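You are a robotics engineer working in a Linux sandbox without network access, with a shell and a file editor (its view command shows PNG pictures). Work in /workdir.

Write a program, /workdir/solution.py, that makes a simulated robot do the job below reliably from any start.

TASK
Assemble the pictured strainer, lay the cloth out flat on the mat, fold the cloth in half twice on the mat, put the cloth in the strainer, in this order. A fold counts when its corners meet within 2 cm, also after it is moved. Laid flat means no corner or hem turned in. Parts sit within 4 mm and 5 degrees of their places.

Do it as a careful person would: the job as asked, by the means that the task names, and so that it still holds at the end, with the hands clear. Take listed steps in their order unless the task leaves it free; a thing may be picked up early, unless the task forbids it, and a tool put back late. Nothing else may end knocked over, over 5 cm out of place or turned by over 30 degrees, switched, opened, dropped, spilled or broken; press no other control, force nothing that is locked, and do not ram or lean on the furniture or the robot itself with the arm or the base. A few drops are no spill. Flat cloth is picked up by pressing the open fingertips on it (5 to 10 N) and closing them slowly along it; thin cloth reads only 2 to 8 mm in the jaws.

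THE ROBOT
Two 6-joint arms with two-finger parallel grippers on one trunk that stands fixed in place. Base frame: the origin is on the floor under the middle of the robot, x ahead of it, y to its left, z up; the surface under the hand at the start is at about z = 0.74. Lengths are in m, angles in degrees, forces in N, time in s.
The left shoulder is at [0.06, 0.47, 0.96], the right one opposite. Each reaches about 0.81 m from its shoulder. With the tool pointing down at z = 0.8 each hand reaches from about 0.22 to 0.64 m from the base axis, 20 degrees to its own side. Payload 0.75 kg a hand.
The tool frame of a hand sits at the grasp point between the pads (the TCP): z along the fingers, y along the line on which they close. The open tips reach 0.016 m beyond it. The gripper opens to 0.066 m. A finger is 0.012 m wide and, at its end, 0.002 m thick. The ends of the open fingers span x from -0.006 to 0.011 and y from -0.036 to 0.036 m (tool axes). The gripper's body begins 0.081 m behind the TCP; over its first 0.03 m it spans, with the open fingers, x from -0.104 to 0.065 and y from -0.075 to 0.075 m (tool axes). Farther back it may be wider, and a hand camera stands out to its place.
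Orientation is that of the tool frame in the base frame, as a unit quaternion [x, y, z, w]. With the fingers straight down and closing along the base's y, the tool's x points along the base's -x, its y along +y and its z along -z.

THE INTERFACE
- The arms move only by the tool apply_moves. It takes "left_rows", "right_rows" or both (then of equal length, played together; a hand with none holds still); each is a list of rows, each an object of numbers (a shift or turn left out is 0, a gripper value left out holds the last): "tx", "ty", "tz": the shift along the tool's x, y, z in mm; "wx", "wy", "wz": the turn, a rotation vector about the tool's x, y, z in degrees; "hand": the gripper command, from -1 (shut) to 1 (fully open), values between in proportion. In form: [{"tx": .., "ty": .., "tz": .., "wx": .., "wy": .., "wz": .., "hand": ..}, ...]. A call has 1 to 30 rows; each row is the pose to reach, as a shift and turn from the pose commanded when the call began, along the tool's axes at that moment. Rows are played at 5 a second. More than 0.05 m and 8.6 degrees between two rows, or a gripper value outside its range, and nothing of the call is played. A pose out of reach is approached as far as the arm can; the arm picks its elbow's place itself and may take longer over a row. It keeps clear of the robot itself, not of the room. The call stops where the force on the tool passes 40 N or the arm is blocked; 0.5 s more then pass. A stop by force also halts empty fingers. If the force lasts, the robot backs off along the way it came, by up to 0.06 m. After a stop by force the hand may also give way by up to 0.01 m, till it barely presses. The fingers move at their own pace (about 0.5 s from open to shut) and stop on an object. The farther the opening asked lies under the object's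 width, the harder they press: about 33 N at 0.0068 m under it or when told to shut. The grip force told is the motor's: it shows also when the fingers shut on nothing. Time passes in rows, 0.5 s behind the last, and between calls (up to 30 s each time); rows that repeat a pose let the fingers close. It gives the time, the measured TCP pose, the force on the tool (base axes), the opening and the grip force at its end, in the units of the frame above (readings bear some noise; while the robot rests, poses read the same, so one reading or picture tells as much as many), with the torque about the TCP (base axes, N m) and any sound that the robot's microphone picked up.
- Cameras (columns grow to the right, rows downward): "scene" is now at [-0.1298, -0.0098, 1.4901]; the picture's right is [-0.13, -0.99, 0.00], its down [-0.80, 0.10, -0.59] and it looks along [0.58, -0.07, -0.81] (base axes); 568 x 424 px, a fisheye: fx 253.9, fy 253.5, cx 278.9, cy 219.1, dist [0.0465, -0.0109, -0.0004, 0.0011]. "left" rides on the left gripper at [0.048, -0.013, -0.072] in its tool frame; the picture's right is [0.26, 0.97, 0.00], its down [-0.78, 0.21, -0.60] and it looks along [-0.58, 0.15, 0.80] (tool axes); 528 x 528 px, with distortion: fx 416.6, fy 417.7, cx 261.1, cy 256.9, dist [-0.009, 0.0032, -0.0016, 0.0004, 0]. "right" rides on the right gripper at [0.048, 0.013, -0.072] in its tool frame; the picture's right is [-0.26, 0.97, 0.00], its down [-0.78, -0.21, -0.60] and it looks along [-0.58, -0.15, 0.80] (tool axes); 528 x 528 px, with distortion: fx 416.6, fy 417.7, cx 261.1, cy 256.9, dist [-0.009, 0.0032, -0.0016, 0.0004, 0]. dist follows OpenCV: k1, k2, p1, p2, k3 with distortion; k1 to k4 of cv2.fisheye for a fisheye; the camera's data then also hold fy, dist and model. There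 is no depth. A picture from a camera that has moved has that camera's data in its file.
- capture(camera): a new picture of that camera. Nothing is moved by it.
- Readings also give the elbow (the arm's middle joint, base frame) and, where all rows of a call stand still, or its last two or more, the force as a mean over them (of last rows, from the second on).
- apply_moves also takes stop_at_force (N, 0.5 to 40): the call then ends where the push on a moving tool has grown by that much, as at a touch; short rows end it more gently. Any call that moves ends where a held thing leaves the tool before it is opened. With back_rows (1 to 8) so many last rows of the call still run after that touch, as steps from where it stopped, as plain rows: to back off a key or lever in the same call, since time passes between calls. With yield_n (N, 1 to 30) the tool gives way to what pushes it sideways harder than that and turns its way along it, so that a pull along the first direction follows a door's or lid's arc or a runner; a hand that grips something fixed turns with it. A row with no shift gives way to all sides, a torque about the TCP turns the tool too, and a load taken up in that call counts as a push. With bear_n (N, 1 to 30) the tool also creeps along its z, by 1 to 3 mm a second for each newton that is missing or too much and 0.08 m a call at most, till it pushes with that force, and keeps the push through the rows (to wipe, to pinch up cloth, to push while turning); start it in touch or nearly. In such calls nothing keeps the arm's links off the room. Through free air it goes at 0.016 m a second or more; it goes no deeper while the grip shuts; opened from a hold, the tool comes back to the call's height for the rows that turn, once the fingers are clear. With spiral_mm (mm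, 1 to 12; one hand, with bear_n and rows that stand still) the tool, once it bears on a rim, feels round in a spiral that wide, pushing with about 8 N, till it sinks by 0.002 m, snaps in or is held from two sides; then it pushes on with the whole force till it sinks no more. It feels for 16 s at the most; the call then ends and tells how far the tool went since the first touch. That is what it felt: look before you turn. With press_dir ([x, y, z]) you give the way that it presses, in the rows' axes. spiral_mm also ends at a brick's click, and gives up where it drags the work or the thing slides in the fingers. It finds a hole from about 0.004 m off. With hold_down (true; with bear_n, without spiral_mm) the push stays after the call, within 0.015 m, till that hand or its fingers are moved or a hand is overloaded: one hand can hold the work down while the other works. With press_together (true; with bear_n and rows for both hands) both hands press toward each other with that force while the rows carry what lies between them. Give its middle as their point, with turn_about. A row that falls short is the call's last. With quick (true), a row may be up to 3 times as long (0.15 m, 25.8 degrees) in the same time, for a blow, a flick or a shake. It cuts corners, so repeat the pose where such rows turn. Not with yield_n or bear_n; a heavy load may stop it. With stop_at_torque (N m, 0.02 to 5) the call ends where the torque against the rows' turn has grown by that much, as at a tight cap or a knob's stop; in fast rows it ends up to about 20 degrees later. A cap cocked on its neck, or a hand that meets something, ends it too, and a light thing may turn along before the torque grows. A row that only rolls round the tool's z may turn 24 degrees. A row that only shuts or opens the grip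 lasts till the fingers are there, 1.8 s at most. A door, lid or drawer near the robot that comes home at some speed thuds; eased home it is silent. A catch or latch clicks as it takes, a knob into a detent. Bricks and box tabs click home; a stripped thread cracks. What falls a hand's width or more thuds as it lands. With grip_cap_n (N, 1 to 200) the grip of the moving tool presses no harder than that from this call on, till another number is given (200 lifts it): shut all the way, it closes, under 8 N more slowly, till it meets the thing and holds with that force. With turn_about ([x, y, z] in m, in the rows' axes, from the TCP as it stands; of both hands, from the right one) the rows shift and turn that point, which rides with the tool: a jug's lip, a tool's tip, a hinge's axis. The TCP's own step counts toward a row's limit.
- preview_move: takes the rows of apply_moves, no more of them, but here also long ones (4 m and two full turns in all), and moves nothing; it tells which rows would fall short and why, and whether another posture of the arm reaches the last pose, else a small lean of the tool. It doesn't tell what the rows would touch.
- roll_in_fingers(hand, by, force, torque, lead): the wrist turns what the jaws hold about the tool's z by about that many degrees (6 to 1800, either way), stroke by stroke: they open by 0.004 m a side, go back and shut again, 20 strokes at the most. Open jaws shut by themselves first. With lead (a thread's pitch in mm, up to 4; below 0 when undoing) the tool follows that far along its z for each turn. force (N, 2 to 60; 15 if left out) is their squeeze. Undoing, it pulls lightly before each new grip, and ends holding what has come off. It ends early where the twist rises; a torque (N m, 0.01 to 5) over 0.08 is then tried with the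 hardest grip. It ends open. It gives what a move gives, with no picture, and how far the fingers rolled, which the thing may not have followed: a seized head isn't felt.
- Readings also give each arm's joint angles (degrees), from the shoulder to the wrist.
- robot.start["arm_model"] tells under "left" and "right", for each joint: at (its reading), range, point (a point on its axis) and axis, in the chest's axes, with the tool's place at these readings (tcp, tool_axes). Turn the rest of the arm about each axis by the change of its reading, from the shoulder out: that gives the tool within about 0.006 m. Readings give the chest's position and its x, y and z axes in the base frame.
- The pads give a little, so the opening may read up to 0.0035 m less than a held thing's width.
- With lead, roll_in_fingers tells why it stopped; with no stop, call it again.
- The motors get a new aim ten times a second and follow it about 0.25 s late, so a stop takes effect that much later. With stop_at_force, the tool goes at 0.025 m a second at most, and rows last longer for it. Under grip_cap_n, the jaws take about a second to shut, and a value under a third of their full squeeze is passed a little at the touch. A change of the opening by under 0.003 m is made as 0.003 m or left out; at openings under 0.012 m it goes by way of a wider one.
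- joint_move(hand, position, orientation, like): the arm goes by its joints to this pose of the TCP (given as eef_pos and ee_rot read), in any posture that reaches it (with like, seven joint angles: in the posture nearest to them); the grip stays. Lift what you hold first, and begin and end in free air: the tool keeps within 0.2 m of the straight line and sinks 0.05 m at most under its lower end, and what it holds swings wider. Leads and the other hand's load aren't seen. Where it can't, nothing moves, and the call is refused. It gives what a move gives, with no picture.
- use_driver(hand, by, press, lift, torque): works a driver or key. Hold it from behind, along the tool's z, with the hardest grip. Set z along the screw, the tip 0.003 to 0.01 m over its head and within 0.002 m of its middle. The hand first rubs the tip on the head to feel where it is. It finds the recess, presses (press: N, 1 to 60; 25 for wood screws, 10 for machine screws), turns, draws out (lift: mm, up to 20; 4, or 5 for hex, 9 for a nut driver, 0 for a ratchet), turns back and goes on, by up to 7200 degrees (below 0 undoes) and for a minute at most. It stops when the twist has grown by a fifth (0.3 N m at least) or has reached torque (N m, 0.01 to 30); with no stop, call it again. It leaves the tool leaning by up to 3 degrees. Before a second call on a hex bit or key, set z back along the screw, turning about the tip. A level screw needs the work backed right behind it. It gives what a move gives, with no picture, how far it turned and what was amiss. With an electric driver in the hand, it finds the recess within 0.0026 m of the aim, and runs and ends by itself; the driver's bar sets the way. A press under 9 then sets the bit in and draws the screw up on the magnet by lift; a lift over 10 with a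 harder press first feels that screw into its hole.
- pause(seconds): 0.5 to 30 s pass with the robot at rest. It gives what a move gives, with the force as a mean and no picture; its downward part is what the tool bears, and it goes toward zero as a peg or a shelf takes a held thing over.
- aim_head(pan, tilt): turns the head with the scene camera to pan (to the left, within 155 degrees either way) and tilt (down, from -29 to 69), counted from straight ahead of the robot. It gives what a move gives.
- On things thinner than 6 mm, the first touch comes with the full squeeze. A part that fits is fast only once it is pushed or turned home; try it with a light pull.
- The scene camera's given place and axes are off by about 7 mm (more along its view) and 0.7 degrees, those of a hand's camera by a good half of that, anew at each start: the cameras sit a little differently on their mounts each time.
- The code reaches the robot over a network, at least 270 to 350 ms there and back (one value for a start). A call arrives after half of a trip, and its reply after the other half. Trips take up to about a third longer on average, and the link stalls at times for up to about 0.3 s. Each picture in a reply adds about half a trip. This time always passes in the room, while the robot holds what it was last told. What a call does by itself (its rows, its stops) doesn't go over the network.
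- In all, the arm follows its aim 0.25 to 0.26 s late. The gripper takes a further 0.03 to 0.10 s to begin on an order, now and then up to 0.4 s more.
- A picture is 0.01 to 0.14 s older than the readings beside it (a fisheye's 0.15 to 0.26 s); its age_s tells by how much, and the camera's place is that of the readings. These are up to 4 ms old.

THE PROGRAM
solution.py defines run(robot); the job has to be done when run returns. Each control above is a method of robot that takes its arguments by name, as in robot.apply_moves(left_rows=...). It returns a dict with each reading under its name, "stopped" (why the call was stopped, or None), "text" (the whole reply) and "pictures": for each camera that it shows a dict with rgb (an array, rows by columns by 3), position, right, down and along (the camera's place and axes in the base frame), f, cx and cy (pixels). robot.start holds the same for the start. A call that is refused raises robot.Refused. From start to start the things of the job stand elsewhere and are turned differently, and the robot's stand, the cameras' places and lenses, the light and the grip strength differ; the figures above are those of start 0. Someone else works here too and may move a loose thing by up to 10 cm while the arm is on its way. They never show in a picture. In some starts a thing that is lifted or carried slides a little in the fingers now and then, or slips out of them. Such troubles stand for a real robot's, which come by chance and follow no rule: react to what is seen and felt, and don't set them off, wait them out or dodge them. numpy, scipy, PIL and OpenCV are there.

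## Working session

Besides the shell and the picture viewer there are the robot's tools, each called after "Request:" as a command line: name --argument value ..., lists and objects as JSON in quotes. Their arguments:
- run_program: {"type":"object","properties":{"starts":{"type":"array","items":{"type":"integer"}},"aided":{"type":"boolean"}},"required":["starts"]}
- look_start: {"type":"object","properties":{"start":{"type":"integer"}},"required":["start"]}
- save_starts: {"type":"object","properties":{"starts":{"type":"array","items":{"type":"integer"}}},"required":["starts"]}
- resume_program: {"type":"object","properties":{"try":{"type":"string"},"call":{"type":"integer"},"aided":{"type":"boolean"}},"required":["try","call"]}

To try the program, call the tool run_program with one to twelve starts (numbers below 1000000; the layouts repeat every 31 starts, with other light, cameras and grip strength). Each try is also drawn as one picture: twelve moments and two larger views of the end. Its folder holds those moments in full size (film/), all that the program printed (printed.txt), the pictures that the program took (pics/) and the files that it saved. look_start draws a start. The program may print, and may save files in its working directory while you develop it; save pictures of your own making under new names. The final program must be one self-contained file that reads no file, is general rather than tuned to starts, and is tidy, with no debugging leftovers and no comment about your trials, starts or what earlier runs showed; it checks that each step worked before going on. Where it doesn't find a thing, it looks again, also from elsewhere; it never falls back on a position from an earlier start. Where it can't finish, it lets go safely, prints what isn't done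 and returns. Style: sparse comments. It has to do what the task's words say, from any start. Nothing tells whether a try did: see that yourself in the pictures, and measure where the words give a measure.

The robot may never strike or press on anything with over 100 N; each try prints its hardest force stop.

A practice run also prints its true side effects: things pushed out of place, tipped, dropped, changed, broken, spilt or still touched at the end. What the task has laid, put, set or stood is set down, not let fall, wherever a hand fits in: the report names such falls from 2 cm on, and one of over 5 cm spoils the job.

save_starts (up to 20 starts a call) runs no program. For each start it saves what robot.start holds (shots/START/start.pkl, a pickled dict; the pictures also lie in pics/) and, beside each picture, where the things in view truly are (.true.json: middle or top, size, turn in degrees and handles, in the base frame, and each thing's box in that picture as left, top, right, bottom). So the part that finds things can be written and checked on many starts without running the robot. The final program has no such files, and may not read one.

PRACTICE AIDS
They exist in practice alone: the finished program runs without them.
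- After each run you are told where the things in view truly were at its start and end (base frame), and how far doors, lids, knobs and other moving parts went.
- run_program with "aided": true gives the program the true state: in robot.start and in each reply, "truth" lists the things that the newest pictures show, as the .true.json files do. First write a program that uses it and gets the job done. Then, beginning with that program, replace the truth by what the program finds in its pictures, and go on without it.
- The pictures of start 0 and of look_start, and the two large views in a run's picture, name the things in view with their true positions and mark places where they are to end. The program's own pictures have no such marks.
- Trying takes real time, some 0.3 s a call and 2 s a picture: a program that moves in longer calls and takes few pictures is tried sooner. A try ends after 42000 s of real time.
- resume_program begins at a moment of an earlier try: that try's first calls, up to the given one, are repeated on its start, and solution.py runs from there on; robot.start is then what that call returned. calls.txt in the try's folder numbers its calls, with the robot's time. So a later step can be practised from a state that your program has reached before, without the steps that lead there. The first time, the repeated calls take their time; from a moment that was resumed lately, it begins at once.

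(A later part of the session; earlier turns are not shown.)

```bash
cd /workdir && cat src/85_dbg.py exp/e6.py src/30_calibration.py
```

```text
# ---- debugging (development builds only)
import pickle, time, os, traceback
DBG = dict(hems=0, limit=1e9, calls=[], notes=[], t=0.0, truth={}, n=0, pics=0, file=None, draw=os.environ.get('DRAW'))
np.set_printoptions(suppress=True, precision=4, linewidth=200)


def dbg(*a):
    if DBG['file'] is None:
        DBG['file'] = open(os.environ.get('DBGLOG', 'dbg.txt'), 'w')
    print(f"[{DBG['n']} {DBG['t']:.0f}s p{DBG['pics']}]", *[np.round(x, 4) if isinstance(x, (float, np.ndarray)) else x for x in a], file=DBG['file'], flush=True)


def note(tag, **k):
    DBG['notes'].append((tag, DBG['n'], k))


def dbg_view(view):
    view.index = DBG['pics']
    note('view', index=view.index, T=view.T, arm=view.arm.name if view.arm else None, cloth=DBG['truth'].get('cloth'))


def dbg_play(rig, paths, forces, last):
    if rig.stopped:
        dbg('STOPPED', rig.stopped)
    for arm in paths:
        if last:
            note('play', arm=arm.name, goal=arm.goal, q=arm.q, aim=arm.aim, way=arm.way, bias=arm.bias, n=len(paths[arm]), force=(forces or {}).get(arm), T=arm.tool(), G=arm.tool(arm.goal), width=arm.width)


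def dbg_fit(pairs, T, seen, agree):
    if DBG['draw']:
        ims = {}
        for (shape, view), e in zip(pairs, seen):
            k = 3 if view.fisheye else 1.5
            if view not in ims:
                ims[view] = cv2.resize(np.ascontiguousarray(view.raw[..., ::-1]), None, fx=k, fy=k, interpolation=cv2.INTER_CUBIC)
            for pts, col in ((shape.outline(view, T)[1], (255, 0, 0)), (e[1], (0, 0, 255))):
                for u in pts:
                    cv2.circle(ims[view], tuple(int(x) for x in np.clip(((u + .5) * k - .5) * 8, -9999, 99999)), 9, col, -1, cv2.LINE_AA, 3)
        DBG['fits'] = DBG.get('fits', 0) + 1
        for view, im in ims.items():
            cv2.putText(im, f'{agree:.2f}', (5, 40), 0, 0.8, (0, 255, 255), 2)
            cv2.imwrite(f"{DBG['draw']}/fit_{DBG['fits']:03d}_{view.index:03d}.png", im)


def mm(d):
    return np.round(np.asarray(d) * ([1000] * 3 + [57.3] * 3)[:np.shape(d)[-1]], 1)


def dbg_image(name, im):
    if DBG['draw']:
        cv2.imwrite(f"{DBG['draw']}/{name}_{DBG['pics']:03d}.png", im)


def truth(name):
    return DBG['truth'].get(name)


class Recorder:
    def __init__(s, robot):
        s.robot, s.start, s.Refused = robot, robot.start, robot.Refused
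        s.keep(robot.start)

    def keep(s, r):
        DBG['t'] = r.get('time_s', DBG['t'])
        names = {t['name'] for t in r.get('truth') or []}
        for n in names:
            DBG['truth'][n] = [t for t in r['truth'] if t['name'] == n]

    def __getattr__(s, name):
        def call(**k):
            try:
                r = getattr(s.robot, name)(**k)
            except s.Refused as e:
                DBG['calls'].append((name, k, str(e))); dbg('REFUSED', name, e)
                raise
            DBG['n'] += 1; DBG["pics"] += len(r.get("pictures", {})); s.keep(r)
            DBG['calls'].append((name, k, {a: (b if a != 'pictures' else {c: {x: y for x, y in p.items() if x != 'rgb'} for c, p in b.items()}) for a, b in r.items()}))
            if 'sound' in r['text'] or 'heard' in r['text']:
                dbg('SOUND', [l for l in r['text'].split('\n') if 'sound' in l or 'heard' in l])
            return r
        return call


def recorded(fn):
    def run(robot):
        t0 = time.process_time()
        try:
            fn(Recorder(robot))
        except BaseException:
            dbg(traceback.format_exc())
            raise
        finally:
            dbg('cpu', time.process_time() - t0)
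            if not os.environ.get('DBGLOG'):
                pickle.dump((robot.start, DBG['calls'], DBG['notes']), open('log.pkl', 'wb'))
    return run



def last_force(arm):
    return [c for c in DBG['calls'] if not isinstance(c[2], str)][-1][2].get(arm.name + '_ft_force')


def dbg_sight(s):
    note('sight', views=[v.index for v in s.views], centre=s.plan.points[s.plan.shape[0] // 2, s.plan.shape[1] // 2], cloth=DBG['truth'].get('cloth'))
    if DBG['draw']:
        ims = []
        for v in s.views:
            rgb, seen = s.plan.map(v, v.rgb)
            im = np.ascontiguousarray(np.uint8(np.clip(rgb * seen[..., None], 0, 255))[..., ::-1])
            c = np.round(s.plan.cell(s.outline)).astype(int)
            im[c[:, 0], c[:, 1]] = (255, 0, 0)
            ims.append(im[::-1, ::-1])
        cv2.imwrite(f"{DBG['draw']}/sight_{DBG['pics']:03d}.png", np.hstack(ims))


SIGS = {0: (.275, .09, 1.066), 1: (.363, .208, 1.044), 2: (.418, .251, .985), 3: (.281, .069, 1.068), 4: (.328, .13, .984), 5: (.343, .087, 1.006), 6: (.333, .12, 1.039), 7: (.328, .132, 1.026), 8: (.275, .091, 1.062), 9: (.324, .144, 1.061), 10: (.336, .111, 1.033), 11: (.355, .221, 1.027), 12: (.374, .239, .985), 13: (.322, .146, 1.0), 14: (.321, .15, 1.04), 15: (.261, .126, 1.073)}


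def which(robot):
    return min(SIGS, key=lambda s: norm(np.array(SIGS[s]) - robot.start['left_eef_pos']))


def true_corners(mat):
    c = np.array(truth('cloth')[0]['own_corners'])
    return apply(mat, c - truth('mat')[0]['top'])


def show(tag, mat):
    c = true_corners(mat)
    dbg(tag, 'open', truth('cloth')[0]['lies_open'], 'top', truth('cloth')[0]['top_z'], np.round((c - [0, mat[1, 3], MAT_TOP]) * 1000).astype(int).tolist(),
        'sides', np.round(norm(c - np.roll(c, -1, 0)) * 1000).astype(int))
    return c


def restore(robot):
    import zlib, base64
    states = pickle.loads(zlib.decompress(base64.b64decode(STATES)))
    st = states[min(states, key=lambda k: abs(k - robot.start['time_s']))]
    rig = Rig.__new__(Rig)
    rig.robot, rig.stopped, rig.holding = robot, None, []
    rig.left, rig.right = rig.arms = Arm.__new__(Arm), Arm.__new__(Arm)
    rig.scene_error, rig.scene_balance = st['scene']
    for arm, name in zip(rig.arms, ('left', 'right')):
        arm.lens = (np.array([417., 417.]), np.array([261., 257.]))
        arm.__dict__.update(st['arms'][name])
    rig.rest(0.5)
    for arm in rig.arms:
        arm.goal, arm.lost = arm.q, True
    DBG['truth'] = {**st['truth'], **DBG['truth']}
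    dbg('restored', st['start'])
    note('cal', mat=st['mat'], cams={a.name: (a.balance, a.fingers) for a in rig.arms} | {'scene': (rig.scene_balance, None)}, true_mat=np.array(truth('mat')[0]['top']))
    return rig, st['mat'], st['sieve']



def dbg_cloth(tag, work, pairs=None):
    if not truth('cloth'):
        return
    c = true_corners(work.mat)
    DBG['corners'] = c
    if pairs is None:
        return show(tag, work.mat)
    dbg(tag, 'open', truth('cloth')[0]['lies_open'], 'gaps', [(mm(c[a] - c[b]).round().astype(int).tolist(), int(round((c[a, 2] - MAT_TOP) * 1000))) for a, b in pairs],
        'most', int(1000 * norm(c[:, None] - c[None]).max()), mm(c - [0, work.mat[1, 3], MAT_TOP]).round().astype(int).tolist())


def dbg_ids(work, p, count=1):
    return np.argsort(norm(true_corners(work.mat)[:, :2] - p[:2]))[:count].tolist() if truth('cloth') else [0] * count


def dbg_off(work, p):
    return int(1000 * norm(true_corners(work.mat)[:, :2] - p[:2]).min()) if truth('cloth') else -1


def dbg_widths(work):
    return [round(arm.width * 1000, 1) for arm in work.rig.arms]


class Overtime(Exception):
    pass


def dbg_time():
    if DBG['t'] > DBG['limit']:
        raise Overtime


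def dbg_pairs(work, crease, closing):
    """Each corner on one side of the crease with the corner nearest to its mirror image."""
    if not truth('cloth'):
        return []
    c, n = true_corners(work.mat), toward(closing)
    side = (c - crease) @ n
    order = np.argsort(side)
    mirror = c - 2 * side[:, None] * n
    a, b = order[:2]; p, q = order[2:]
    return [(a, p), (b, q)] if norm(mirror[a] - c[p]) + norm(mirror[b] - c[q]) < norm(mirror[a] - c[q]) + norm(mirror[b] - c[p]) else [(a, q), (b, p)]


def dbg_flat(work):
    c = true_corners(work.mat)
    return truth('cloth')[0]['lies_open'] >= 0.94 and norm(c - np.roll(c, -1, 0)).min() > 0.252 and min(norm(c[0] - c[2]), norm(c[1] - c[3])) > 0.355


def clear_sieve(rig, mat):
    work = Assembly(rig, mat)
    for _ in range(3):
        rig.park()
        sieve = work.sight_sieve(rig.left, mat[:3, 3] + [-0.06, 0.35, 0], 0.42)
        if sieve is None:
            continue
        held = work.take_sieve(rig.left, sieve, 180)
        if held is None:
            continue
        place = pose([0.37, 0.62, TABLE], sieve[:3, :3])
        rig.move(rig.left, *(T @ inverse(held) for T in (shifted(sieve, UP * 0.02), shifted(place, UP * 0.02), place)), step=0.02)
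        work.let_go(rig.left, 0.026)
        rig.park()
        return


def cloth_trials(robot, rig, mat, sieve, s, limit=850):
    work = Laundry(rig, mat, sieve)
    sight = None
    DBG.update(limit=limit, hems=s)

    def attempt(step, *a):
        try:
            done = step(sight, *a)
        except Failed as e:
            dbg('TROUBLE', e); done = False
        if rig.holding:
            work.put_down()
        return done

    def report(tag, done, radius, centre=None):
        sight = work.find(work.folded if centre is None else centre, radius if done else 0.19)
        q, sides, stray = sight.rectangle()
        dbg_cloth(tag, work, DBG['pairs'] or []); dbg('shape', done, sight.area, np.round(sides * 1000), stray)
        return sight

    for t in range(6):
        k = s + 5 * t
        VARIANT.update(opening=0.04, release=(2, 5)[k // 3 % 2], two=(1, 2, 0, 1, 2, 1)[k % 6], two_opening=(0.05, 0.066)[k // 2 % 2], two_press=8, two_release=(2, 5)[k // 6 % 2],
                       anchor=(0.055, 0.062)[k // 4 % 2], iron=(4, 8)[k // 2 % 2], all=1)
        dbg('VARIANT', s, t, VARIANT)
        sight = work.spread(sight)
        dbg_cloth('FLAT', work)
        done = attempt(work.fold_once)
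        sight = report('FOLD1', done, 0.17)
        if done and sight.area < 0.62:
            done = attempt(work.fold_again)
            sight = report('FOLD2', done, 0.14)
            if done and sight.area < 0.38:
                done = attempt(work.stow, 3, work.folded)
                sight = report('MOVED', done, 0.14)


def run(robot):
    rig = Rig(robot)
    mat = calibrate(rig)
    note('cal', mat=mat, cams={a.name: (a.balance, a.fingers) for a in rig.arms} | {'scene': (rig.scene_balance, None)}, true_mat=np.array(truth('mat')[0]['top']))
    try:
        clear_sieve(rig, mat)
        sieve = pose([0.398, mat[1, 3] - 0.325, TABLE]) @ SIEVE_SEAT
        note('state', sieve=sieve, mat=mat, scene=(rig.scene_error, rig.scene_balance), arms={a.name: dict(a.__dict__) for a in rig.arms})
        cloth_trials(robot, rig, mat, sieve, which(robot))
    except Overtime:
        dbg('OVERTIME')
    except Exception as e:
        dbg('FAILED', e, traceback.format_exc()); print('FAILED', e)


# ---------------------------------------------------------------- calibration on the mat

ON_TABLE = [0.02, 0.02, 1e-5, 1e-5, 1e-5, 0.1]
MAT = Shape([[(-175, -175, -4), (175, 175, 0)]], woodiness, lambda p: np.abs(p[:, :2]).min(1) < 155, spacing=10)
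MAT_OFF_SIEVE = Shape(MAT.boxes * 1000, woodiness, lambda p: (np.abs(p[:, :2]).min(1) < 155) & (p[:, 1] < 140), spacing=10)
MAT_HALF = 0.175
MAT_COLOUR = np.exp([0.24, 0.0, -0.44])
# Point looked at (from the mat's middle, y toward the arm), yaw from the arm's bearing, lean, sideways lean, distance.
CALIBRATION_VIEWS = [(-0.02, 0.03, 0, 5, 0, 0.42), (-0.10, 0.10, -50, -15, 10, 0.30), (0.04, 0.08, 45, 0, -15, 0.30),
                     (-0.06, 0.02, 10, 25, 0, 0.24), (-0.08, 0.08, 95, -10, -20, 0.32), (0.03, 0.10, -90, -10, 22, 0.28),
                     (-0.10, 0.11, 0, -28, 0, 0.24), (0.00, 0.02, -35, 12, 25, 0.34)]


def find_mat(rig):
    for tilt in (45, 52, 38):
        rig.take(rig.robot.aim_head(pan=0, tilt=tilt))
        view = rig.look()
        plan = Plan([0.5, 0, MAT_TOP], 0.4, 0.7, 0.003)
        wood, _ = plan.map(view, woodiness(view))
        mask = largest(cv2.morphologyEx((wood > 0.5).astype(np.uint8), cv2.MORPH_OPEN, disc(13)))
        if mask.any():
            centre, size, angle = plan.box(mask)
            if np.abs(size - 2 * MAT_HALF).max() < 0.06:
                return pose(centre, spin(wrap(angle, 90))), view
    raise Failed('the mat was not found')


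def white_balance(views, mat):
    plan = Plan(mat[:3, 3], 0.13, 0.13, 0.01)
    colours = np.concatenate([rgb[seen] for rgb, seen in (plan.map(view, view.raw) for view in views)])
    colours = colours[(colours.max(1) < 245) & (colours.min(1) > 40)]
    if len(colours) < 50:
        return np.ones(3)
    return np.clip(MAT_COLOUR / np.median(colours / colours[:, 1:2], 0), 0.85, 1.15)


def cork_matches(views, mat, span):
    """Pairs of rays, from two views each, that meet the same spot of the mat's grain."""
    plan, half = Plan(mat[:3, 3], 0.19, 0.19, 0.0008), 20
    grain, clear, detail = [], [], []
    for view in views:
        grey, wood, seen = plan.map(view, view.raw[..., 1:].mean(2), woodiness(view))
        detail.append((view.eye[2] - MAT_TOP) / norm(plan.points - view.eye) ** 2)
        good = seen & (blur(wood, 2) > 0.3) & (detail[-1] > 1.2)
        grain.append((blur(grey, 1.2) - blur(grey, 5)) * good)
        clear.append(cv2.erode(good.astype(np.uint8), np.ones((2 * half + 7,) * 2)))
    spots = [[] for _ in views]
    pairs = []
    for i, j in itertools.product(range(62, plan.shape[0] - 61, 35), repeat=2):
        seen = [k for k in range(len(views)) if clear[k][i, j]]
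        if len(seen) < 2:
            continue
        first = max(seen, key=lambda k: detail[k][i, j])
        patch = grain[first][i - half:i + half + 1, j - half:j + half + 1]
        spots[first].append((i, j))
        for k in set(seen) - {first}:
            wide = half + span
            score = cv2.matchTemplate(grain[k][i - wide:i + wide + 1, j - wide:j + wide + 1], patch, cv2.TM_CCOEFF_NORMED)
            a, b = np.unravel_index(np.argmax(score), score.shape)
            if score[a, b] > 0.45 and 0 < min(a, b) and max(a, b) < 2 * span:
                fine = [(s[0] - s[2]) / (2 * (s[0] - 2 * s[1] + s[2]) - 1e-9) for s in (score[a - 1:a + 2, b], score[a, b - 1:b + 2])]
                spots[k].append((i + a - span + fine[0], j + b - span + fine[1]))
                pairs.append([(first, len(spots[first]) - 1), (k, len(spots[k]) - 1)])
    rays = [view.own_rays(view.project(plan.place(s))) if s else np.zeros((0, 3)) for view, s in zip(views, spots)]
    offsets = np.cumsum([0] + [len(s) for s in spots])
    return rays, np.array([[offsets[k] + n for k, n in pair] for pair in pairs], int).reshape(-1, 2)


def calibrate(rig):
    """Find the errors of both arms and all cameras from pictures of the mat. Returns the mat's pose."""
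    rig.park()
    mat, scene = find_mat(rig)
    rig.scene_balance = white_balance([scene], mat)
    views = []
    for arm in rig.arms:
        own = []
        for dx, dy, yaw, lean, sideways, distance in CALIBRATION_VIEWS:
            for inward in np.arange(0, 0.2, 0.02):
                target = mat[:3, 3] + [dx, dy * arm.side, 0]
                target -= toward(arm.bearing(target)) * inward
                look = arm.bearing(target) + yaw * arm.side
                R = turn(toward(look) * np.radians(-sideways * arm.side)) @ tool_down(look, lean)
                T = arm.viewpoint(target, R, distance)
                if arm.reach(T, margin=6) is not None:
                    rig.travel({arm: T})
                    own.append(rig.look(arm))
                    break
        rig.park(arm)
        brightest = np.sort([blur(view.raw.max(2), 1) for view in own], 0)[-2]
        arm.fingers = cv2.dilate(cv2.morphologyEx((brightest < 105).astype(np.uint8), cv2.MORPH_OPEN, disc(4)), disc(4)) > 0
        arm.balance = white_balance(own, mat)
        for view in own:
            view.hidden = arm.fingers
            view.develop(arm.balance)
        views += own
    scene.develop(rig.scene_balance)

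    def use(x):
        for arm, errors in zip(rig.arms, (x[:18], x[18:36])):
            arm.set_errors(errors * ERROR_SPREAD)
        for view in views:
            view.T = view.arm.tool(view.q) @ view.arm.mount
        rig.scene_error = x[36:42] * np.r_[[0.006] * 3, [0.01] * 3]
        scene.T = nudged(scene.given, rig.scene_error)
        return nudged(mat, np.r_[x[42:44] * 0.03, 0, 0, 0, x[44] * 0.05])

    def residuals(x):
        S = use(x)
        r = [misfit(view, S, edges) / 2 for view, edges in zip(views + [scene], outlines)]
        if len(pairs):
            spots = np.concatenate([view.land(own, MAT_TOP) for view, own in zip(views, rays)])
            r.append((spots[pairs[:, 0]] - spots[pairs[:, 1]])[:, :2].ravel() / 0.0008)
        return np.concatenate(r)

    x = np.zeros(45)
    x = x + DBG.get('x0', 0)  # DBG
    for coarse in (MAT_OFF_SIEVE, MAT, MAT_OFF_SIEVE, MAT):
        pairs = []
        for reach, span, scale in ((0.06, 0, 15), (0.04, 0, 6), (0.025, 0, 3), (0.012, 0, 2),
                                   (0.006, 24, 2), (0.004, 16, 1), (0.003, 6, 0.4)):
            S = use(x)
            outlines = [(MAT if span else coarse).edges(view, S, reach, innermost=True) for view in views + [scene]]
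            if span:
                rays, pairs = cork_matches(views, S, span)
            x = least_squares(residuals, x, scale, 3)
            dbg('calib', reach, len(pairs), np.median(np.abs(residuals(x))), np.percentile(np.abs(residuals(x)), 90))  # DBG
        if np.percentile(np.abs(residuals(x)), 90) < 1.2:
            break
    if np.median(np.abs(residuals(x))) > 0.6:
        raise Failed('the arms could not be calibrated on the mat')
    dbg('errors', x, use(x)[:3, 3])  # DBG
    return use(x)
```

```bash
cd /workdir && sed -n 1,140p src_v019/75_steps.py
```

```text
# ---------------------------------------------------------------- spreading, folding and stowing the cloth

VARIANT = dict(hem=0, hem_release=0, way=180, opening=0.04, release=0, two=0, two_opening=0.05, two_press=10, two_release=0, stow=0)  # DBG
RELEASES = [dict(opening=0.05), dict(opening=0.024, sweep=0.035), dict(opening=0.016, sweep=0.028, lift=0.005), dict(opening=0.06, still=True)]  # DBG
# Where the fingertips meet, along the hem and inward from a corner (mm), the closing's angle from inward, opening and slide.
STYLES = [(14, 11, 0, 32, 0), (14, 16, 0, 40, 0), (16, 24, 0, 40, 0), (45, 9, 90, 40, 20)]


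def landing(end, way, length, drag):
    """A way for the fingertips that lays hanging cloth down so that it trails behind them."""
    s = np.linspace(0, 1, 8)[:, None]
    return list(end - way * (length + drag) * (1 - s) + UP * length * (1 - 0.25 * s - 0.75 * s ** 2.5))


def part(routes, first, end=None):
    return {arm: route[first:end] for arm, route in routes.items()}


class Laundry(Handling):
    def __init__(self, rig, mat, sieve):
        super().__init__(rig, mat, sieve)
        # The flat cloth's place: on the mat, and as far as it allows in both arms' reach.
        self.place = self.middle + [-0.02, np.clip(-0.4 * self.middle[1], -0.02, 0.01), 0]

    def on_mat(self, points, margin=0.0):
        return square_distance(self.mat, points).max() < MAT_HALF - margin

    def easy_turn(self, arm, point):
        """The turn about the vertical after which the wrist is in the middle of its range at point."""
        here = tips(arm.tool(arm.goal))
        yaw = heading(-upright(arm.tool(arm.goal))[1][:, 0])
        return arm.bearing(point) - arm.bearing(here) - wrap(yaw - arm.bearing(here))

    def lay(self, routes, way, style):
        """Follow the routes down to the mat and let go there."""
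        if not self.carry(routes, step=0.018, lean=np.cross(-way, UP) * 30 * (style == 2)):
            return False
        dbg_cloth('laid', self, DBG.get('pairs')); dbg([(arm.name, int(norm(upright(arm.tool())[0])), mm(tips(arm.tool()) - routes[arm][-1])) for arm in routes], dbg_widths(self))  # DBG
        options = dict(RELEASES[style])
        self.release(way * (not options.pop('still', False)), **options)
        return True

    # ------------------------------------------------------------ spreading

    def hang_by_corner(self, sight, skip):
        """Lift the cloth by a corner and draw it down leftward over the mat, so that the opposite corner trails."""
        rig = self.rig
        corners = sight.corners[skip:] + sight.corners[:skip]
        for arm, corner in itertools.product(rig.arms, corners):
            pinches = {arm: Pinch(corner.place + corner.inward * 0.015, heading(corner.inward) + 90, 0.042, slack=45)}
            cost, poses = self.choose(pinches)
            if cost < 8:
                break
        else:
            raise Failed('no corner of the cloth is in reach')
        dbg('CORNER', arm.name, corner.place, corner.doubt, 'off', dbg_off(self, corner.place), cost)  # DBG
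        if not self.pinch(pinches, poses, tries=2):
            return False
        start, p = np.array([0.42, min(self.middle[1], -0.01), 1.13]), self.held_at()[arm]
        if arm is rig.right:
            start, end = start - [0.06, 0.08, 0.04], at([0.34, 0.13], MAT_TOP + 0.02)
        else:
            end = at(start + [0, 0.36, 0], MAT_TOP + 0.02)
        inward = unit(at(start - p, 0))
        rising = [p + inward * 0.03 + UP * 0.11, at(p + inward * 0.11, 1.09), start]
        if not self.carry({arm: rising}, {arm: np.array([0, 0.6, 1]) * self.easy_turn(arm, start)}):
            return False
        rig.rest(1)
        return self.carry({arm: [start + [0, 0.02, -0.04], end]}, step=0.02) and arm is rig.left

    def open_out(self):
        """The right hand takes the hem near the trailing corner. Stretched and laid down, the cloth shows a whole hem."""
        rig, held = self.rig, self.held_at()[self.rig.left]
        sight = self.look(held - [0, 0.29, 0], 0.15)
        dbg_cloth('kite', self)  # DBG
        if not sight.found:
            return False
        tip = int(np.argmax(norm(sight.outline[:, :2] - held[:2])))
        walks = [sight.walk(tip, way * np.arange(160)) for way in (1, -1)]
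        spot = min((walk[np.argmax(norm(walk - walk[0]) > 0.075)] for walk in walks), key=lambda p: p[0])
        inward = sight.inward(spot, 0.02)
        pinches = {rig.right: Pinch(spot + inward * 0.011, heading(inward), 0.032, slack=30, creep=0.006)}
        poses = self.choose(pinches)[1]
        dbg('tip', sight.outline[tip], 'off', dbg_off(self, sight.outline[tip]), norm(sight.outline[tip] - held), 'spot', spot)  # DBG
        if not poses or not self.pinch(pinches, poses, tries=2):
            return False
        points = self.held_at()
        width, y = norm(points[rig.left] - points[rig.right]), self.middle[1] + 0.055

        def line(x, z, width):
            return {arm: np.array([x, y + arm.side * width / 2, z]) for arm in rig.arms}

        stages = [{arm: at(p - [0, arm.side * 0.02, 0], 0.83) for arm, p in points.items()}, line(0.35, 0.99, width - 0.04)]
        if not self.carry({arm: [stage[arm] for stage in stages] for arm in rig.arms}):
            return False
        if not self.carry({arm: [p] for arm, p in line(0.35, 0.99, width + 0.05).items()}, step=0.008):
            return False
        taut = tips(rig.left.tool())[1] - tips(rig.right.tool())[1]
        dbg('stretched', width, taut, dbg_widths(self))  # DBG
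        stages = [line(0.33, 0.96, taut - 0.008), line(0.53, MAT_TOP + 0.014, taut - 0.008)]
        if not self.carry({arm: [stage[arm] for stage in stages] for arm in rig.arms}, step=0.02):
            return False
        self.release()
        return True

    def hem_job(self, sight, a, b):
        """Pinches at the corners a (left hand) and b, and the way from there to hanging over the mat's far side."""
        rig, along = self.rig, unit(b.place - a.place)
        inward = np.cross(UP, along)
        inward *= np.sign(inward @ (sight.points.mean(0) - a.place))
        inset, depth, angle, opening, slide = np.array(STYLES[VARIANT['hem']]) / [1000, 1000, 1, 1000, 1000]
        pinches = {arm: Pinch(corner.place + along * arm.side * inset + inward * depth, heading(along * arm.side if angle else inward),
                              opening, slide, slack=45, creep=0.006) for arm, corner in zip(rig.arms, (a, b))}
        width = min(max(norm(b.place - a.place), 0.262), 0.272) - 2 * inset + 0.003
        middle, swing = (a.place + b.place) / 2 + inward * depth, wrap(-90 - heading(along))
        gathered = depth + opening / 2 * (angle == 0)
        path = landing(self.place + [gathered - SIDE / 2, 0, 0.008], toward(180), SIDE - gathered, 0.015)
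        lifts = [middle + inward * 0.01 + UP * 0.04, at(middle + inward * 0.04, 0.87), at(middle * 0.6 + path[0] * 0.4, 0.96),
                 at(middle * 0.3 + path[0] * 0.7, 1.02), path[0] + UP * 0.035]
        shares = [0, 0, 0.4, 0.8, 1] + [1] * len(path)
        widths = width - np.array([0.006, 0.02, 0.02, 0.01, 0] + [0] * len(path))
        routes = {arm: [p - spin(swing * s) @ along * arm.side * w / 2 for p, s, w in zip(lifts + path, shares, widths)] for arm in rig.arms}
        turns = dict.fromkeys(rig.arms, swing * np.array(shares))
        cost, poses = self.choose(pinches, routes, turns)
        return cost + abs(swing) / 60 + 2 * ((spin(swing) @ inward)[0] < 0), pinches, poses, routes, turns

    def lay_by_hem(self, sight, hems):
        """Lift the cloth by two neighbouring corners and lay it on the mat toward the robot."""
        best = np.inf,
        for doubt, a, b in hems:
            for pair in ((a, b), (b, a)):
                if doubt < best[0] and pair[0].place[1] > pair[1].place[1] - 0.08:
                    job = self.hem_job(sight, *pair)
                    dbg('hem', doubt, job[0], [dbg_off(self, c.place) for c in pair], [c.place[:2] for c in pair])  # DBG
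                    best = min(best, (doubt + job[0] / 2,) + job[1:], key=lambda b: b[0])
        if best[0] == np.inf:
            raise Failed('no hem of the cloth is in reach')
        _, pinches, poses, routes, turns = best
```

```bash
cd /workdir && cat src/50_assembly.py
```

```text
# ---------------------------------------------------------------- assembling

SQUARE_IN_HAND = np.r_[0.004, 0.008, 0.003, np.radians([4, 0.5, 2])]
IN_HAND = np.r_[0.004, 0.008, 0.003, np.radians([4, 12, 2])]
NEAR_SEAT = np.r_[0.004, 0.004, 0.004, np.radians([2, 6, 1.5])]
# A part that is held up is tried again beside the place where its seat is seen: x and y in mm, heading in degrees.
TRIES = [(-0.3, -0.5, 0), (-1.2, -0.5, 0), (0.7, -0.5, 0), (-0.3, -1.8, 0.35), (-0.3, 1, -0.35), (-2.1, -0.5, 0), (1.6, -0.5, 0),
         (-1.2, -1.8, -0.35), (0.7, 1, 0.35)]


def finger_points(opening):
    return np.array([[x * (0.006 + 0.15 * back), side * (opening / 2 + outer * (0.002 + 0.42 * back)), TIP - back]
                     for back in np.arange(0, 0.07, 0.004) for side in (1, -1) for x in (1, -1) for outer in (0, 1)])


def plan_grasp(arm, middle, looks, thickness, depth, rolls, obstacles, tilt=0):
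    """The most upright reachable tool pose astride a bar that keeps the fingers off the obstacles, and its opening."""
    best = np.inf, None, None
    for look, roll, pitch in itertools.product(looks, rolls, range(-24, 25, 6)):
        cost = abs(roll) / 8 + abs(pitch) / 12
        R = turn(toward(look) * np.radians(tilt + roll)) @ tool_down(look, pitch)
        T = pose(middle + R[:, 2] * (depth - TIP), R)
        if cost > best[0] or any(arm.reach(S, margin=4) is None for S in (T, shifted(T, UP * 0.07), backed(T, 0.09))):
            continue
        opening = thickness * (np.cos(np.radians(roll)) + abs(np.sin(np.radians(roll)))) + 0.012
        room = min([1] + [shape.distance(S, apply(T, finger_points(opening))) for shape, S in obstacles])
        cost += 700 * max(0, 0.004 - room) + abs(arm.reach(T)[5]) / 10
        if cost < best[0]:
            best = cost, T, opening
    if best[1] is None:
        raise Failed(f'a part lies out of the {arm.name} arm\'s reach')
    return best[1:]


def squared(held):
    """A held rail's pose once its sides lie flat against the pads."""
    across = held[:3, 0] * np.sign(held[1, 0])
    R = turn(unit(np.cross(across, [0, 1, 0])) * np.arccos(np.clip(across[1], -1, 1))) @ held[:3, :3]
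    return pose(apply(held, [0, 0, 0.016]) * [1, 0, 1] - R[:, 2] * 0.016, R)


def offset(shape, A, B):
    return norm(apply(A, shape.points) - apply(B, shape.points)).max()


class Assembly:
    def __init__(self, rig, mat):
        self.rig, self.mat = rig, mat
        self.dish = None
        self.filled = []
        self.loose = []
        self.notch_heading = None
        self.taken_from = None
        self.side_yaws = [-62, -92]

    def fixed(self):
        return [(DISH, self.dish)] + [(RAIL, self.dish @ seat) for seat in self.filled]

    def stand_by(self):
        self.rig.go({self.rig.left: pose([0.3, self.mat[1, 3] + 0.2, 1.0], tool_down(-65, 10))})

    def side_views(self, target):
        """The left hand's pictures from two sides of the dish. They renew its pose while no sieve hides its rim."""
        self.side_yaws.reverse()
        views = sum((self.rig.look_at(self.rig.left, target, yaw, 15, 0.37, 0) for yaw in self.side_yaws), [])
        dish, agree = fit([DISH_RIM], views, self.dish, ON_TABLE, (0.008, 0.004, 0.002), self.fixed()[1:])
        dbg('side dish', len(views), agree, mm(difference(dish, self.dish)))  # DBG
        if agree > 0.25 and len(self.filled) < 3:
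            self.dish = dish
        return views

    def close_on(self, arm, part, grasp, opening, widths):
        """Go down to the grasp and shut; returns the part's pose in the hand, or comes back up without it."""
        rig = self.rig
        rig.move(arm, backed(grasp, 0.035), width=opening)
        rig.settle([arm], 0.0012, 0.7, 3)
        if rig.move(arm, grasp, step=0.012) and (rig.settle([arm], 0.0015, 0.7, 2) or rig.arrived(arm, 0.005, 2)):
            dbg('at grasp', mm(difference(arm.tool(), grasp)), arm.width, opening)  # DBG
            rig.grip([arm], 0)
            dbg('gripped', arm.width, arm.grip_force, mm(difference(arm.tool(), grasp)))  # DBG
            if widths[0] < arm.width < widths[1]:
                rig.holding = [arm]
                if part[2, 3] < MAT_TOP + 0.005:
                    self.taken_from = part
                return inverse(arm.tool()) @ part
            rig.grip([arm], opening)
        rig.move(arm, backed(grasp, 0.09))

    def let_go(self, arm, opening):
        self.rig.holding = []
        self.rig.grip([arm], opening)
        self.rig.move(arm, backed(arm.tool(arm.goal), 0.04), step=0.015)
        self.rig.rise(arm, 0.07, FULL_OPEN)

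    def put_back(self, held, place):
        """Stand a part that did not go in where it was taken from."""
        arm = self.rig.right
        if arm.width > 0.003:
            above = shifted(place, UP * ((arm.tool(arm.goal) @ held)[2, 3] - place[2, 3]))
            if self.rig.move(arm, above @ inverse(held), step=0.025):
                self.rig.move(arm, place @ inverse(held), step=0.008)

    def measure_held(self, shapes, held, target):
        """The held part's pose in the right hand, or None if it is not seen there."""
        views, tool = self.side_views(target), self.rig.right.tool()
        best, square = (0, None), shapes == [RAIL] and self.rig.right.width < 0.0165
        if square:
            held = squared(held)
        for slide, tilt in itertools.product((0, -0.02, 0.02), (0, -0.12, 0.12)):
            guess = tool @ pose([slide, 0, 0], turn([0, tilt, 0])) @ held
            part, agree = fit(shapes, views, guess, SQUARE_IN_HAND if square else IN_HAND, others=self.fixed())
            best = max(best, (agree, part), key=lambda b: b[0])
            if agree > 0.6:
                break
        dbg('held', best[0], best[1] is not None and mm(difference(best[1], tool @ held)))  # DBG
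        return inverse(tool) @ best[1] if best[0] > 0.3 else None

    def lower_into(self, shapes, held, seat, hover):
        """Bring the held part over its seat, line it up and ease it in, or else put it back. True if it went in."""
        rig, arm = self.rig, self.rig.right
        tries = iter(TRIES)
        for _ in range(len(TRIES)):
            if not rig.move(arm, shifted(self.dish @ seat, UP * hover) @ inverse(held), step=0.03) or arm.width < 0.003:
                break
            measured = self.measure_held(shapes, held, (self.dish @ seat)[:3, 3] + UP * 0.03)
            if measured is None:
                continue
            change, held = offset(shapes[0], held, measured), measured
            if change < 0.015:
                x, y, degrees = next(tries)
                if self.ease_in(held, self.dish @ seat @ pose([x / 1000, y / 1000, 0], spin(degrees))):
                    return True
                rig.rise(arm, hover - (arm.tool(arm.goal) @ held)[2, 3] + (self.dish @ seat)[2, 3])
        dbg('GAVE UP', arm.width)  # DBG
        self.put_back(held, self.taken_from)
        return False

    def ease_in(self, held, seat):
        """Straight down, kept in line by the readings until just above the notches. False if the part is held up."""
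        rig, arm = self.rig, self.rig.right
        trim = np.zeros(6)
        for height in (0.023, 0.0195, 0.016, 0.013, 0.0105, 0.005, 0.0015, -0.001):
            goal = shifted(seat, UP * height)
            if not rig.move(arm, nudged(goal, trim) @ inverse(held), step=0.006) or arm.width < 0.003:
                return False
            error = difference(arm.tool() @ held, goal)
            dbg('eased', height, mm(error))  # DBG
            if height > 0.018:
                trim -= 0.8 * error
            elif height > 0.01:
                trim -= np.where(np.abs(error) > [0.0002, 0.0004, 1, 1, 1, 0.002], 0.7 * error, 0)
            if 0 < height < 0.018 and error[2] > 0.003:
                return False
        if 0.0024 < error[2] < 0.0045:
            wiggle = [nudged(goal, trim + [0, y, 0, 0, 0, y * 4]) for y in (0.003, -0.003, 0)]
            rig.move(arm, *(T @ inverse(held) for T in wiggle), step=0.003)
            error = difference(arm.tool() @ held, goal)
            dbg('eased', 'wiggled', mm(error))  # DBG
        return error[2] < 0.003 and arm.width > 0.003

    def inspect(self, shapes, seat):
        """Where the released part is seen (None if not near its seat), and whether it sits in the seat."""
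        views = self.side_views((self.dish @ seat)[:3, 3] + UP * 0.02)
        for x, z in ((0, 0), (0, 0.008), (0.012, 0.008), (-0.012, 0.008)):
            part, agree = fit(shapes, views, shifted(self.dish @ seat, [x, 0, z]), NEAR_SEAT, others=self.fixed())
            if agree > 0.35:
                break
        dbg('inspect', agree, mm(difference(part, self.dish @ seat)), offset(shapes[0], part, self.dish @ seat))  # DBG
        return (part, offset(shapes[0], part, self.dish @ seat) < 0.0035) if agree > 0.35 else (None, False)

    # ------------------------------------------------------------ rails

    def survey(self):
        rig = self.rig
        rig.park()
        self.dish, views = find_dish(rig, self.filled)
        for yaw, shift in ((-90, 0.0), (90, 0.05)):
            views += rig.look_at(rig.right, [0.65, self.dish[1, 3] + shift, TABLE], yaw, -15, 0.42, -0.2)
        self.loose = sorted(rails_on_table(views, self.dish, self.mat, 3 - len(self.filled), self.fixed()), key=lambda T: T[0, 3])
        if len(self.loose) + len(self.filled) < 3:
            rig.park(rig.right)
            views = views[:1] + self.side_views(self.dish[:3, 3] + UP * 0.05)
            fallen = rail_on_dish(views, self.dish, self.mat, self.fixed() + [(RAIL, T) for T in self.loose])
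            self.loose[:0] = [] if fallen is None else [fallen]
        dbg('true rails', [(t['centre'], t['yaw']) for t in truth('bearer rail') or []])  # DBG

    def take_rail(self, rail):
        """Pick the rail up; returns its pose in the hand, or None."""
        rig, arm = self.rig, self.rig.right
        obstacles = self.fixed() + [(RAIL, T) for T in self.loose]

        def plan(rail):
            look = wrap(heading(rail[:, 0]), 180) - 90
            tilt = np.degrees(np.arctan2(np.cross(UP, rail[:3, 2]) @ toward(look), rail[2, 2]))
            return plan_grasp(arm, apply(rail, [0, 0, 0.016]), [look], 0.016, 0.0085, range(-44, 45, 4), obstacles, 0.6 * tilt)

        rig.go({arm: backed(plan(rail)[0], 0.09)})
        spread, least = (ON_TABLE, 0.4) if rail[2, 3] < TABLE + 0.003 else (NEAR_SEAT, 0.1)
        seen, agree = fit([RAIL], [rig.look(arm)], rail, spread, (0.008, 0.004, 0.002), obstacles)
        dbg('rail again', agree, mm(difference(seen, rail)))  # DBG
        if agree < least:
            return None
        grasp, opening = plan(seen)
        dbg('grasp', grasp[:3, 3], grasp[:3, 2], opening)  # DBG
        held = self.close_on(arm, seen, grasp, opening, (0.011, 0.025))
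        if held is None:
            return None
        if arm.width > 0.0165 and grasp[2, 2] > -0.9:
            # Caught by its edges at a slant: stand it where the hand can take it from above.
            nearer = shifted(grasp, [min(0, max(self.dish[0, 3] + 0.27 - seen[0, 3], -0.08)), 0, 0])
            rig.move(arm, shifted(grasp, UP * 0.008), shifted(nearer, UP * 0.008), nearer, step=0.01)
        elif rig.rise(arm, max(TABLE + 0.072 - seen[2, 3], 0.035)):
            return squared(held) if arm.width < 0.0165 else held

    def place_rail(self, seat):
        rig, rail = self.rig, None
        for _ in range(8):
            dbg_time()  # DBG
            if rail is None:
                if not self.loose:
                    self.survey()
                if not self.loose:
                    continue
                rail = self.loose.pop(0)
            self.stand_by()
            held, rail = self.take_rail(rail), None
            went_in = held is not None and self.lower_into([RAIL], held, seat, 0.034)
            if rig.holding:
                self.let_go(rig.right, 0.03)
            if went_in:
                rail, done = self.inspect([RAIL], seat)
                if done:
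                    self.filled.append(seat)
                    return
            if rail is None:
                self.loose = []
        raise Failed('a rail could not be set into its notches')

    # ------------------------------------------------------------ sieve

    def ground(self, p):
        return MAT_TOP if square_distance(self.mat, p) < MAT_HALF else TABLE

    def sight_sieve(self, arm, place, distance=0.36):
        for _ in range(2):
            views = self.rig.look_at(arm, at(place, 0.776), arm.bearing(place), -18, distance, -0.2)
            sieve = find_sieve(views, place, self.ground(place)) if views else None
            if sieve is None or norm(sieve[:2, 3] - place[:2]) < 0.06:
                break
            place = sieve[:3, 3]
        return sieve

    def notch_side(self, sieve):
        """The sieve's pose with the notched walls on its y axis."""
        options, views = [sieve, sieve @ pose([0, 0, 0], spin(90))], []
        for yaw in (45, 80, 15):
            look = yaw + heading(sieve[:, 0])
            views += self.rig.look_at(self.rig.left, sieve[:3, 3] - toward(look) * 0.08, look, 12, 0.33, 0)
            contrasts = [notch_contrast(views, T) for T in options]
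            dbg('notches', len(views), contrasts)  # DBG
            if abs(contrasts[0] - contrasts[1]) > 0.15:
                break
        return options[int(np.argmax(contrasts))]

    def take_sieve(self, arm, sieve, wall):
        """Grip the middle of a wall (its heading from the sieve's x); returns the sieve's pose in the hand, or None."""
        def plan(sieve):
            looks = heading(sieve[:, 0]) + wall + np.array([90, -90])
            return plan_grasp(arm, apply(sieve, toward(wall) * 0.1045 + UP * 0.026), looks, 0.012, 0.01, [0], [])

        self.rig.go({arm: backed(plan(sieve)[0], 0.1)})
        seen, agree = fit([SIEVE_RIM], [self.rig.look(arm)], sieve, ON_TABLE, (0.006, 0.003, 0.002))
        dbg('sieve again', agree, mm(difference(seen, sieve)))  # DBG
        return self.close_on(arm, seen, *plan(seen), (0.003, 0.011)) if agree > 0.4 else None

    def fetch_sieve(self, place):
        """The left hand stands the sieve on the mat, where the right hand reaches it, with its notches along y."""
        rig, arm = self.rig, self.rig.left
        for shift in (0.33, 0.1, 0.5) if self.notch_heading is None else (0.05, 0.33, 0.5):
            sieve = self.sight_sieve(arm, self.mat[:3, 3] + [-0.06, shift, 0], 0.42)
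            if sieve is not None:
                break
        else:
            return False
        if self.notch_heading is None:
            sieve = self.notch_side(sieve)
            rig.rise(arm, 0.06)
        elif abs(wrap(heading(sieve[:, 0]) - self.notch_heading, 180)) > 45:
            sieve = sieve @ pose([0, 0, 0], spin(90))
        if norm(apply(sieve, [0, 0.1, 0]) - arm.shoulder) > norm(apply(sieve, [0, -0.1, 0]) - arm.shoulder) or sieve[1, 1] < -0.8:
            sieve = sieve @ pose([0, 0, 0], spin(180))
        held = self.take_sieve(arm, sieve, 90)
        if held is None:
            return False
        start, high = arm.tool(arm.goal) @ held, MAT_TOP + 0.035
        clear = at([place[0, 3], self.mat[1, 3] + 0.03], high)
        turns = [pose(clear, spin(a)) for a in np.linspace(heading(start[:, 0]), heading(place[:, 0]), 5)]
        route = [shifted(start, UP * 0.04)] + turns + [shifted(place, UP * 0.035)]
        carried = rig.move(arm, *(T @ inverse(held) for T in route), step=0.025)
        dbg('carried', carried, arm.width, mm(difference(arm.tool(), arm.tool(arm.goal))))  # DBG
        self.notch_heading = heading((arm.tool() @ held)[:, 0])
        if carried:
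            rig.move(arm, place @ inverse(held), step=0.007, force=-2 * UP)
        self.let_go(arm, 0.026)
        return carried

    def place_sieve(self):
        rig, arm = self.rig, self.rig.right
        middle = self.mat[:3, 3]
        place = pose([middle[0] - 0.065, np.clip(0, middle[1] - 0.05, middle[1] + 0.05), MAT_TOP], self.dish[:3, :3])
        sieve = None
        for _ in range(8):
            dbg_time()  # DBG
            if sieve is None:
                rig.park()
                if not self.fetch_sieve(place):
                    continue
                rig.park(rig.left)
                sieve = self.sight_sieve(arm, place[:3, 3])
                if sieve is None:
                    continue
            else:
                self.stand_by()
            held, sieve = self.take_sieve(arm, sieve, 180), None
            if held is None:
                continue
            if rig.rise(arm, TABLE + 0.095 - (arm.tool() @ held)[2, 3]):
                self.lower_into([SIEVE, SIEVE_RIM], held, SIEVE_SEAT, 0.04)
            self.let_go(arm, 0.024)
            sieve, done = self.inspect([SIEVE, SIEVE_RIM], SIEVE_SEAT)
            if done:
                return
        raise Failed('the sieve could not be set on the rails')


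def assemble(rig, mat):
    """Returns the sieve's pose."""
    work = Assembly(rig, mat)
    for seat in RAIL_SEATS:
        work.place_rail(seat)
    work.place_sieve()
    rig.park()
    return work.dish @ SIEVE_SEAT
```

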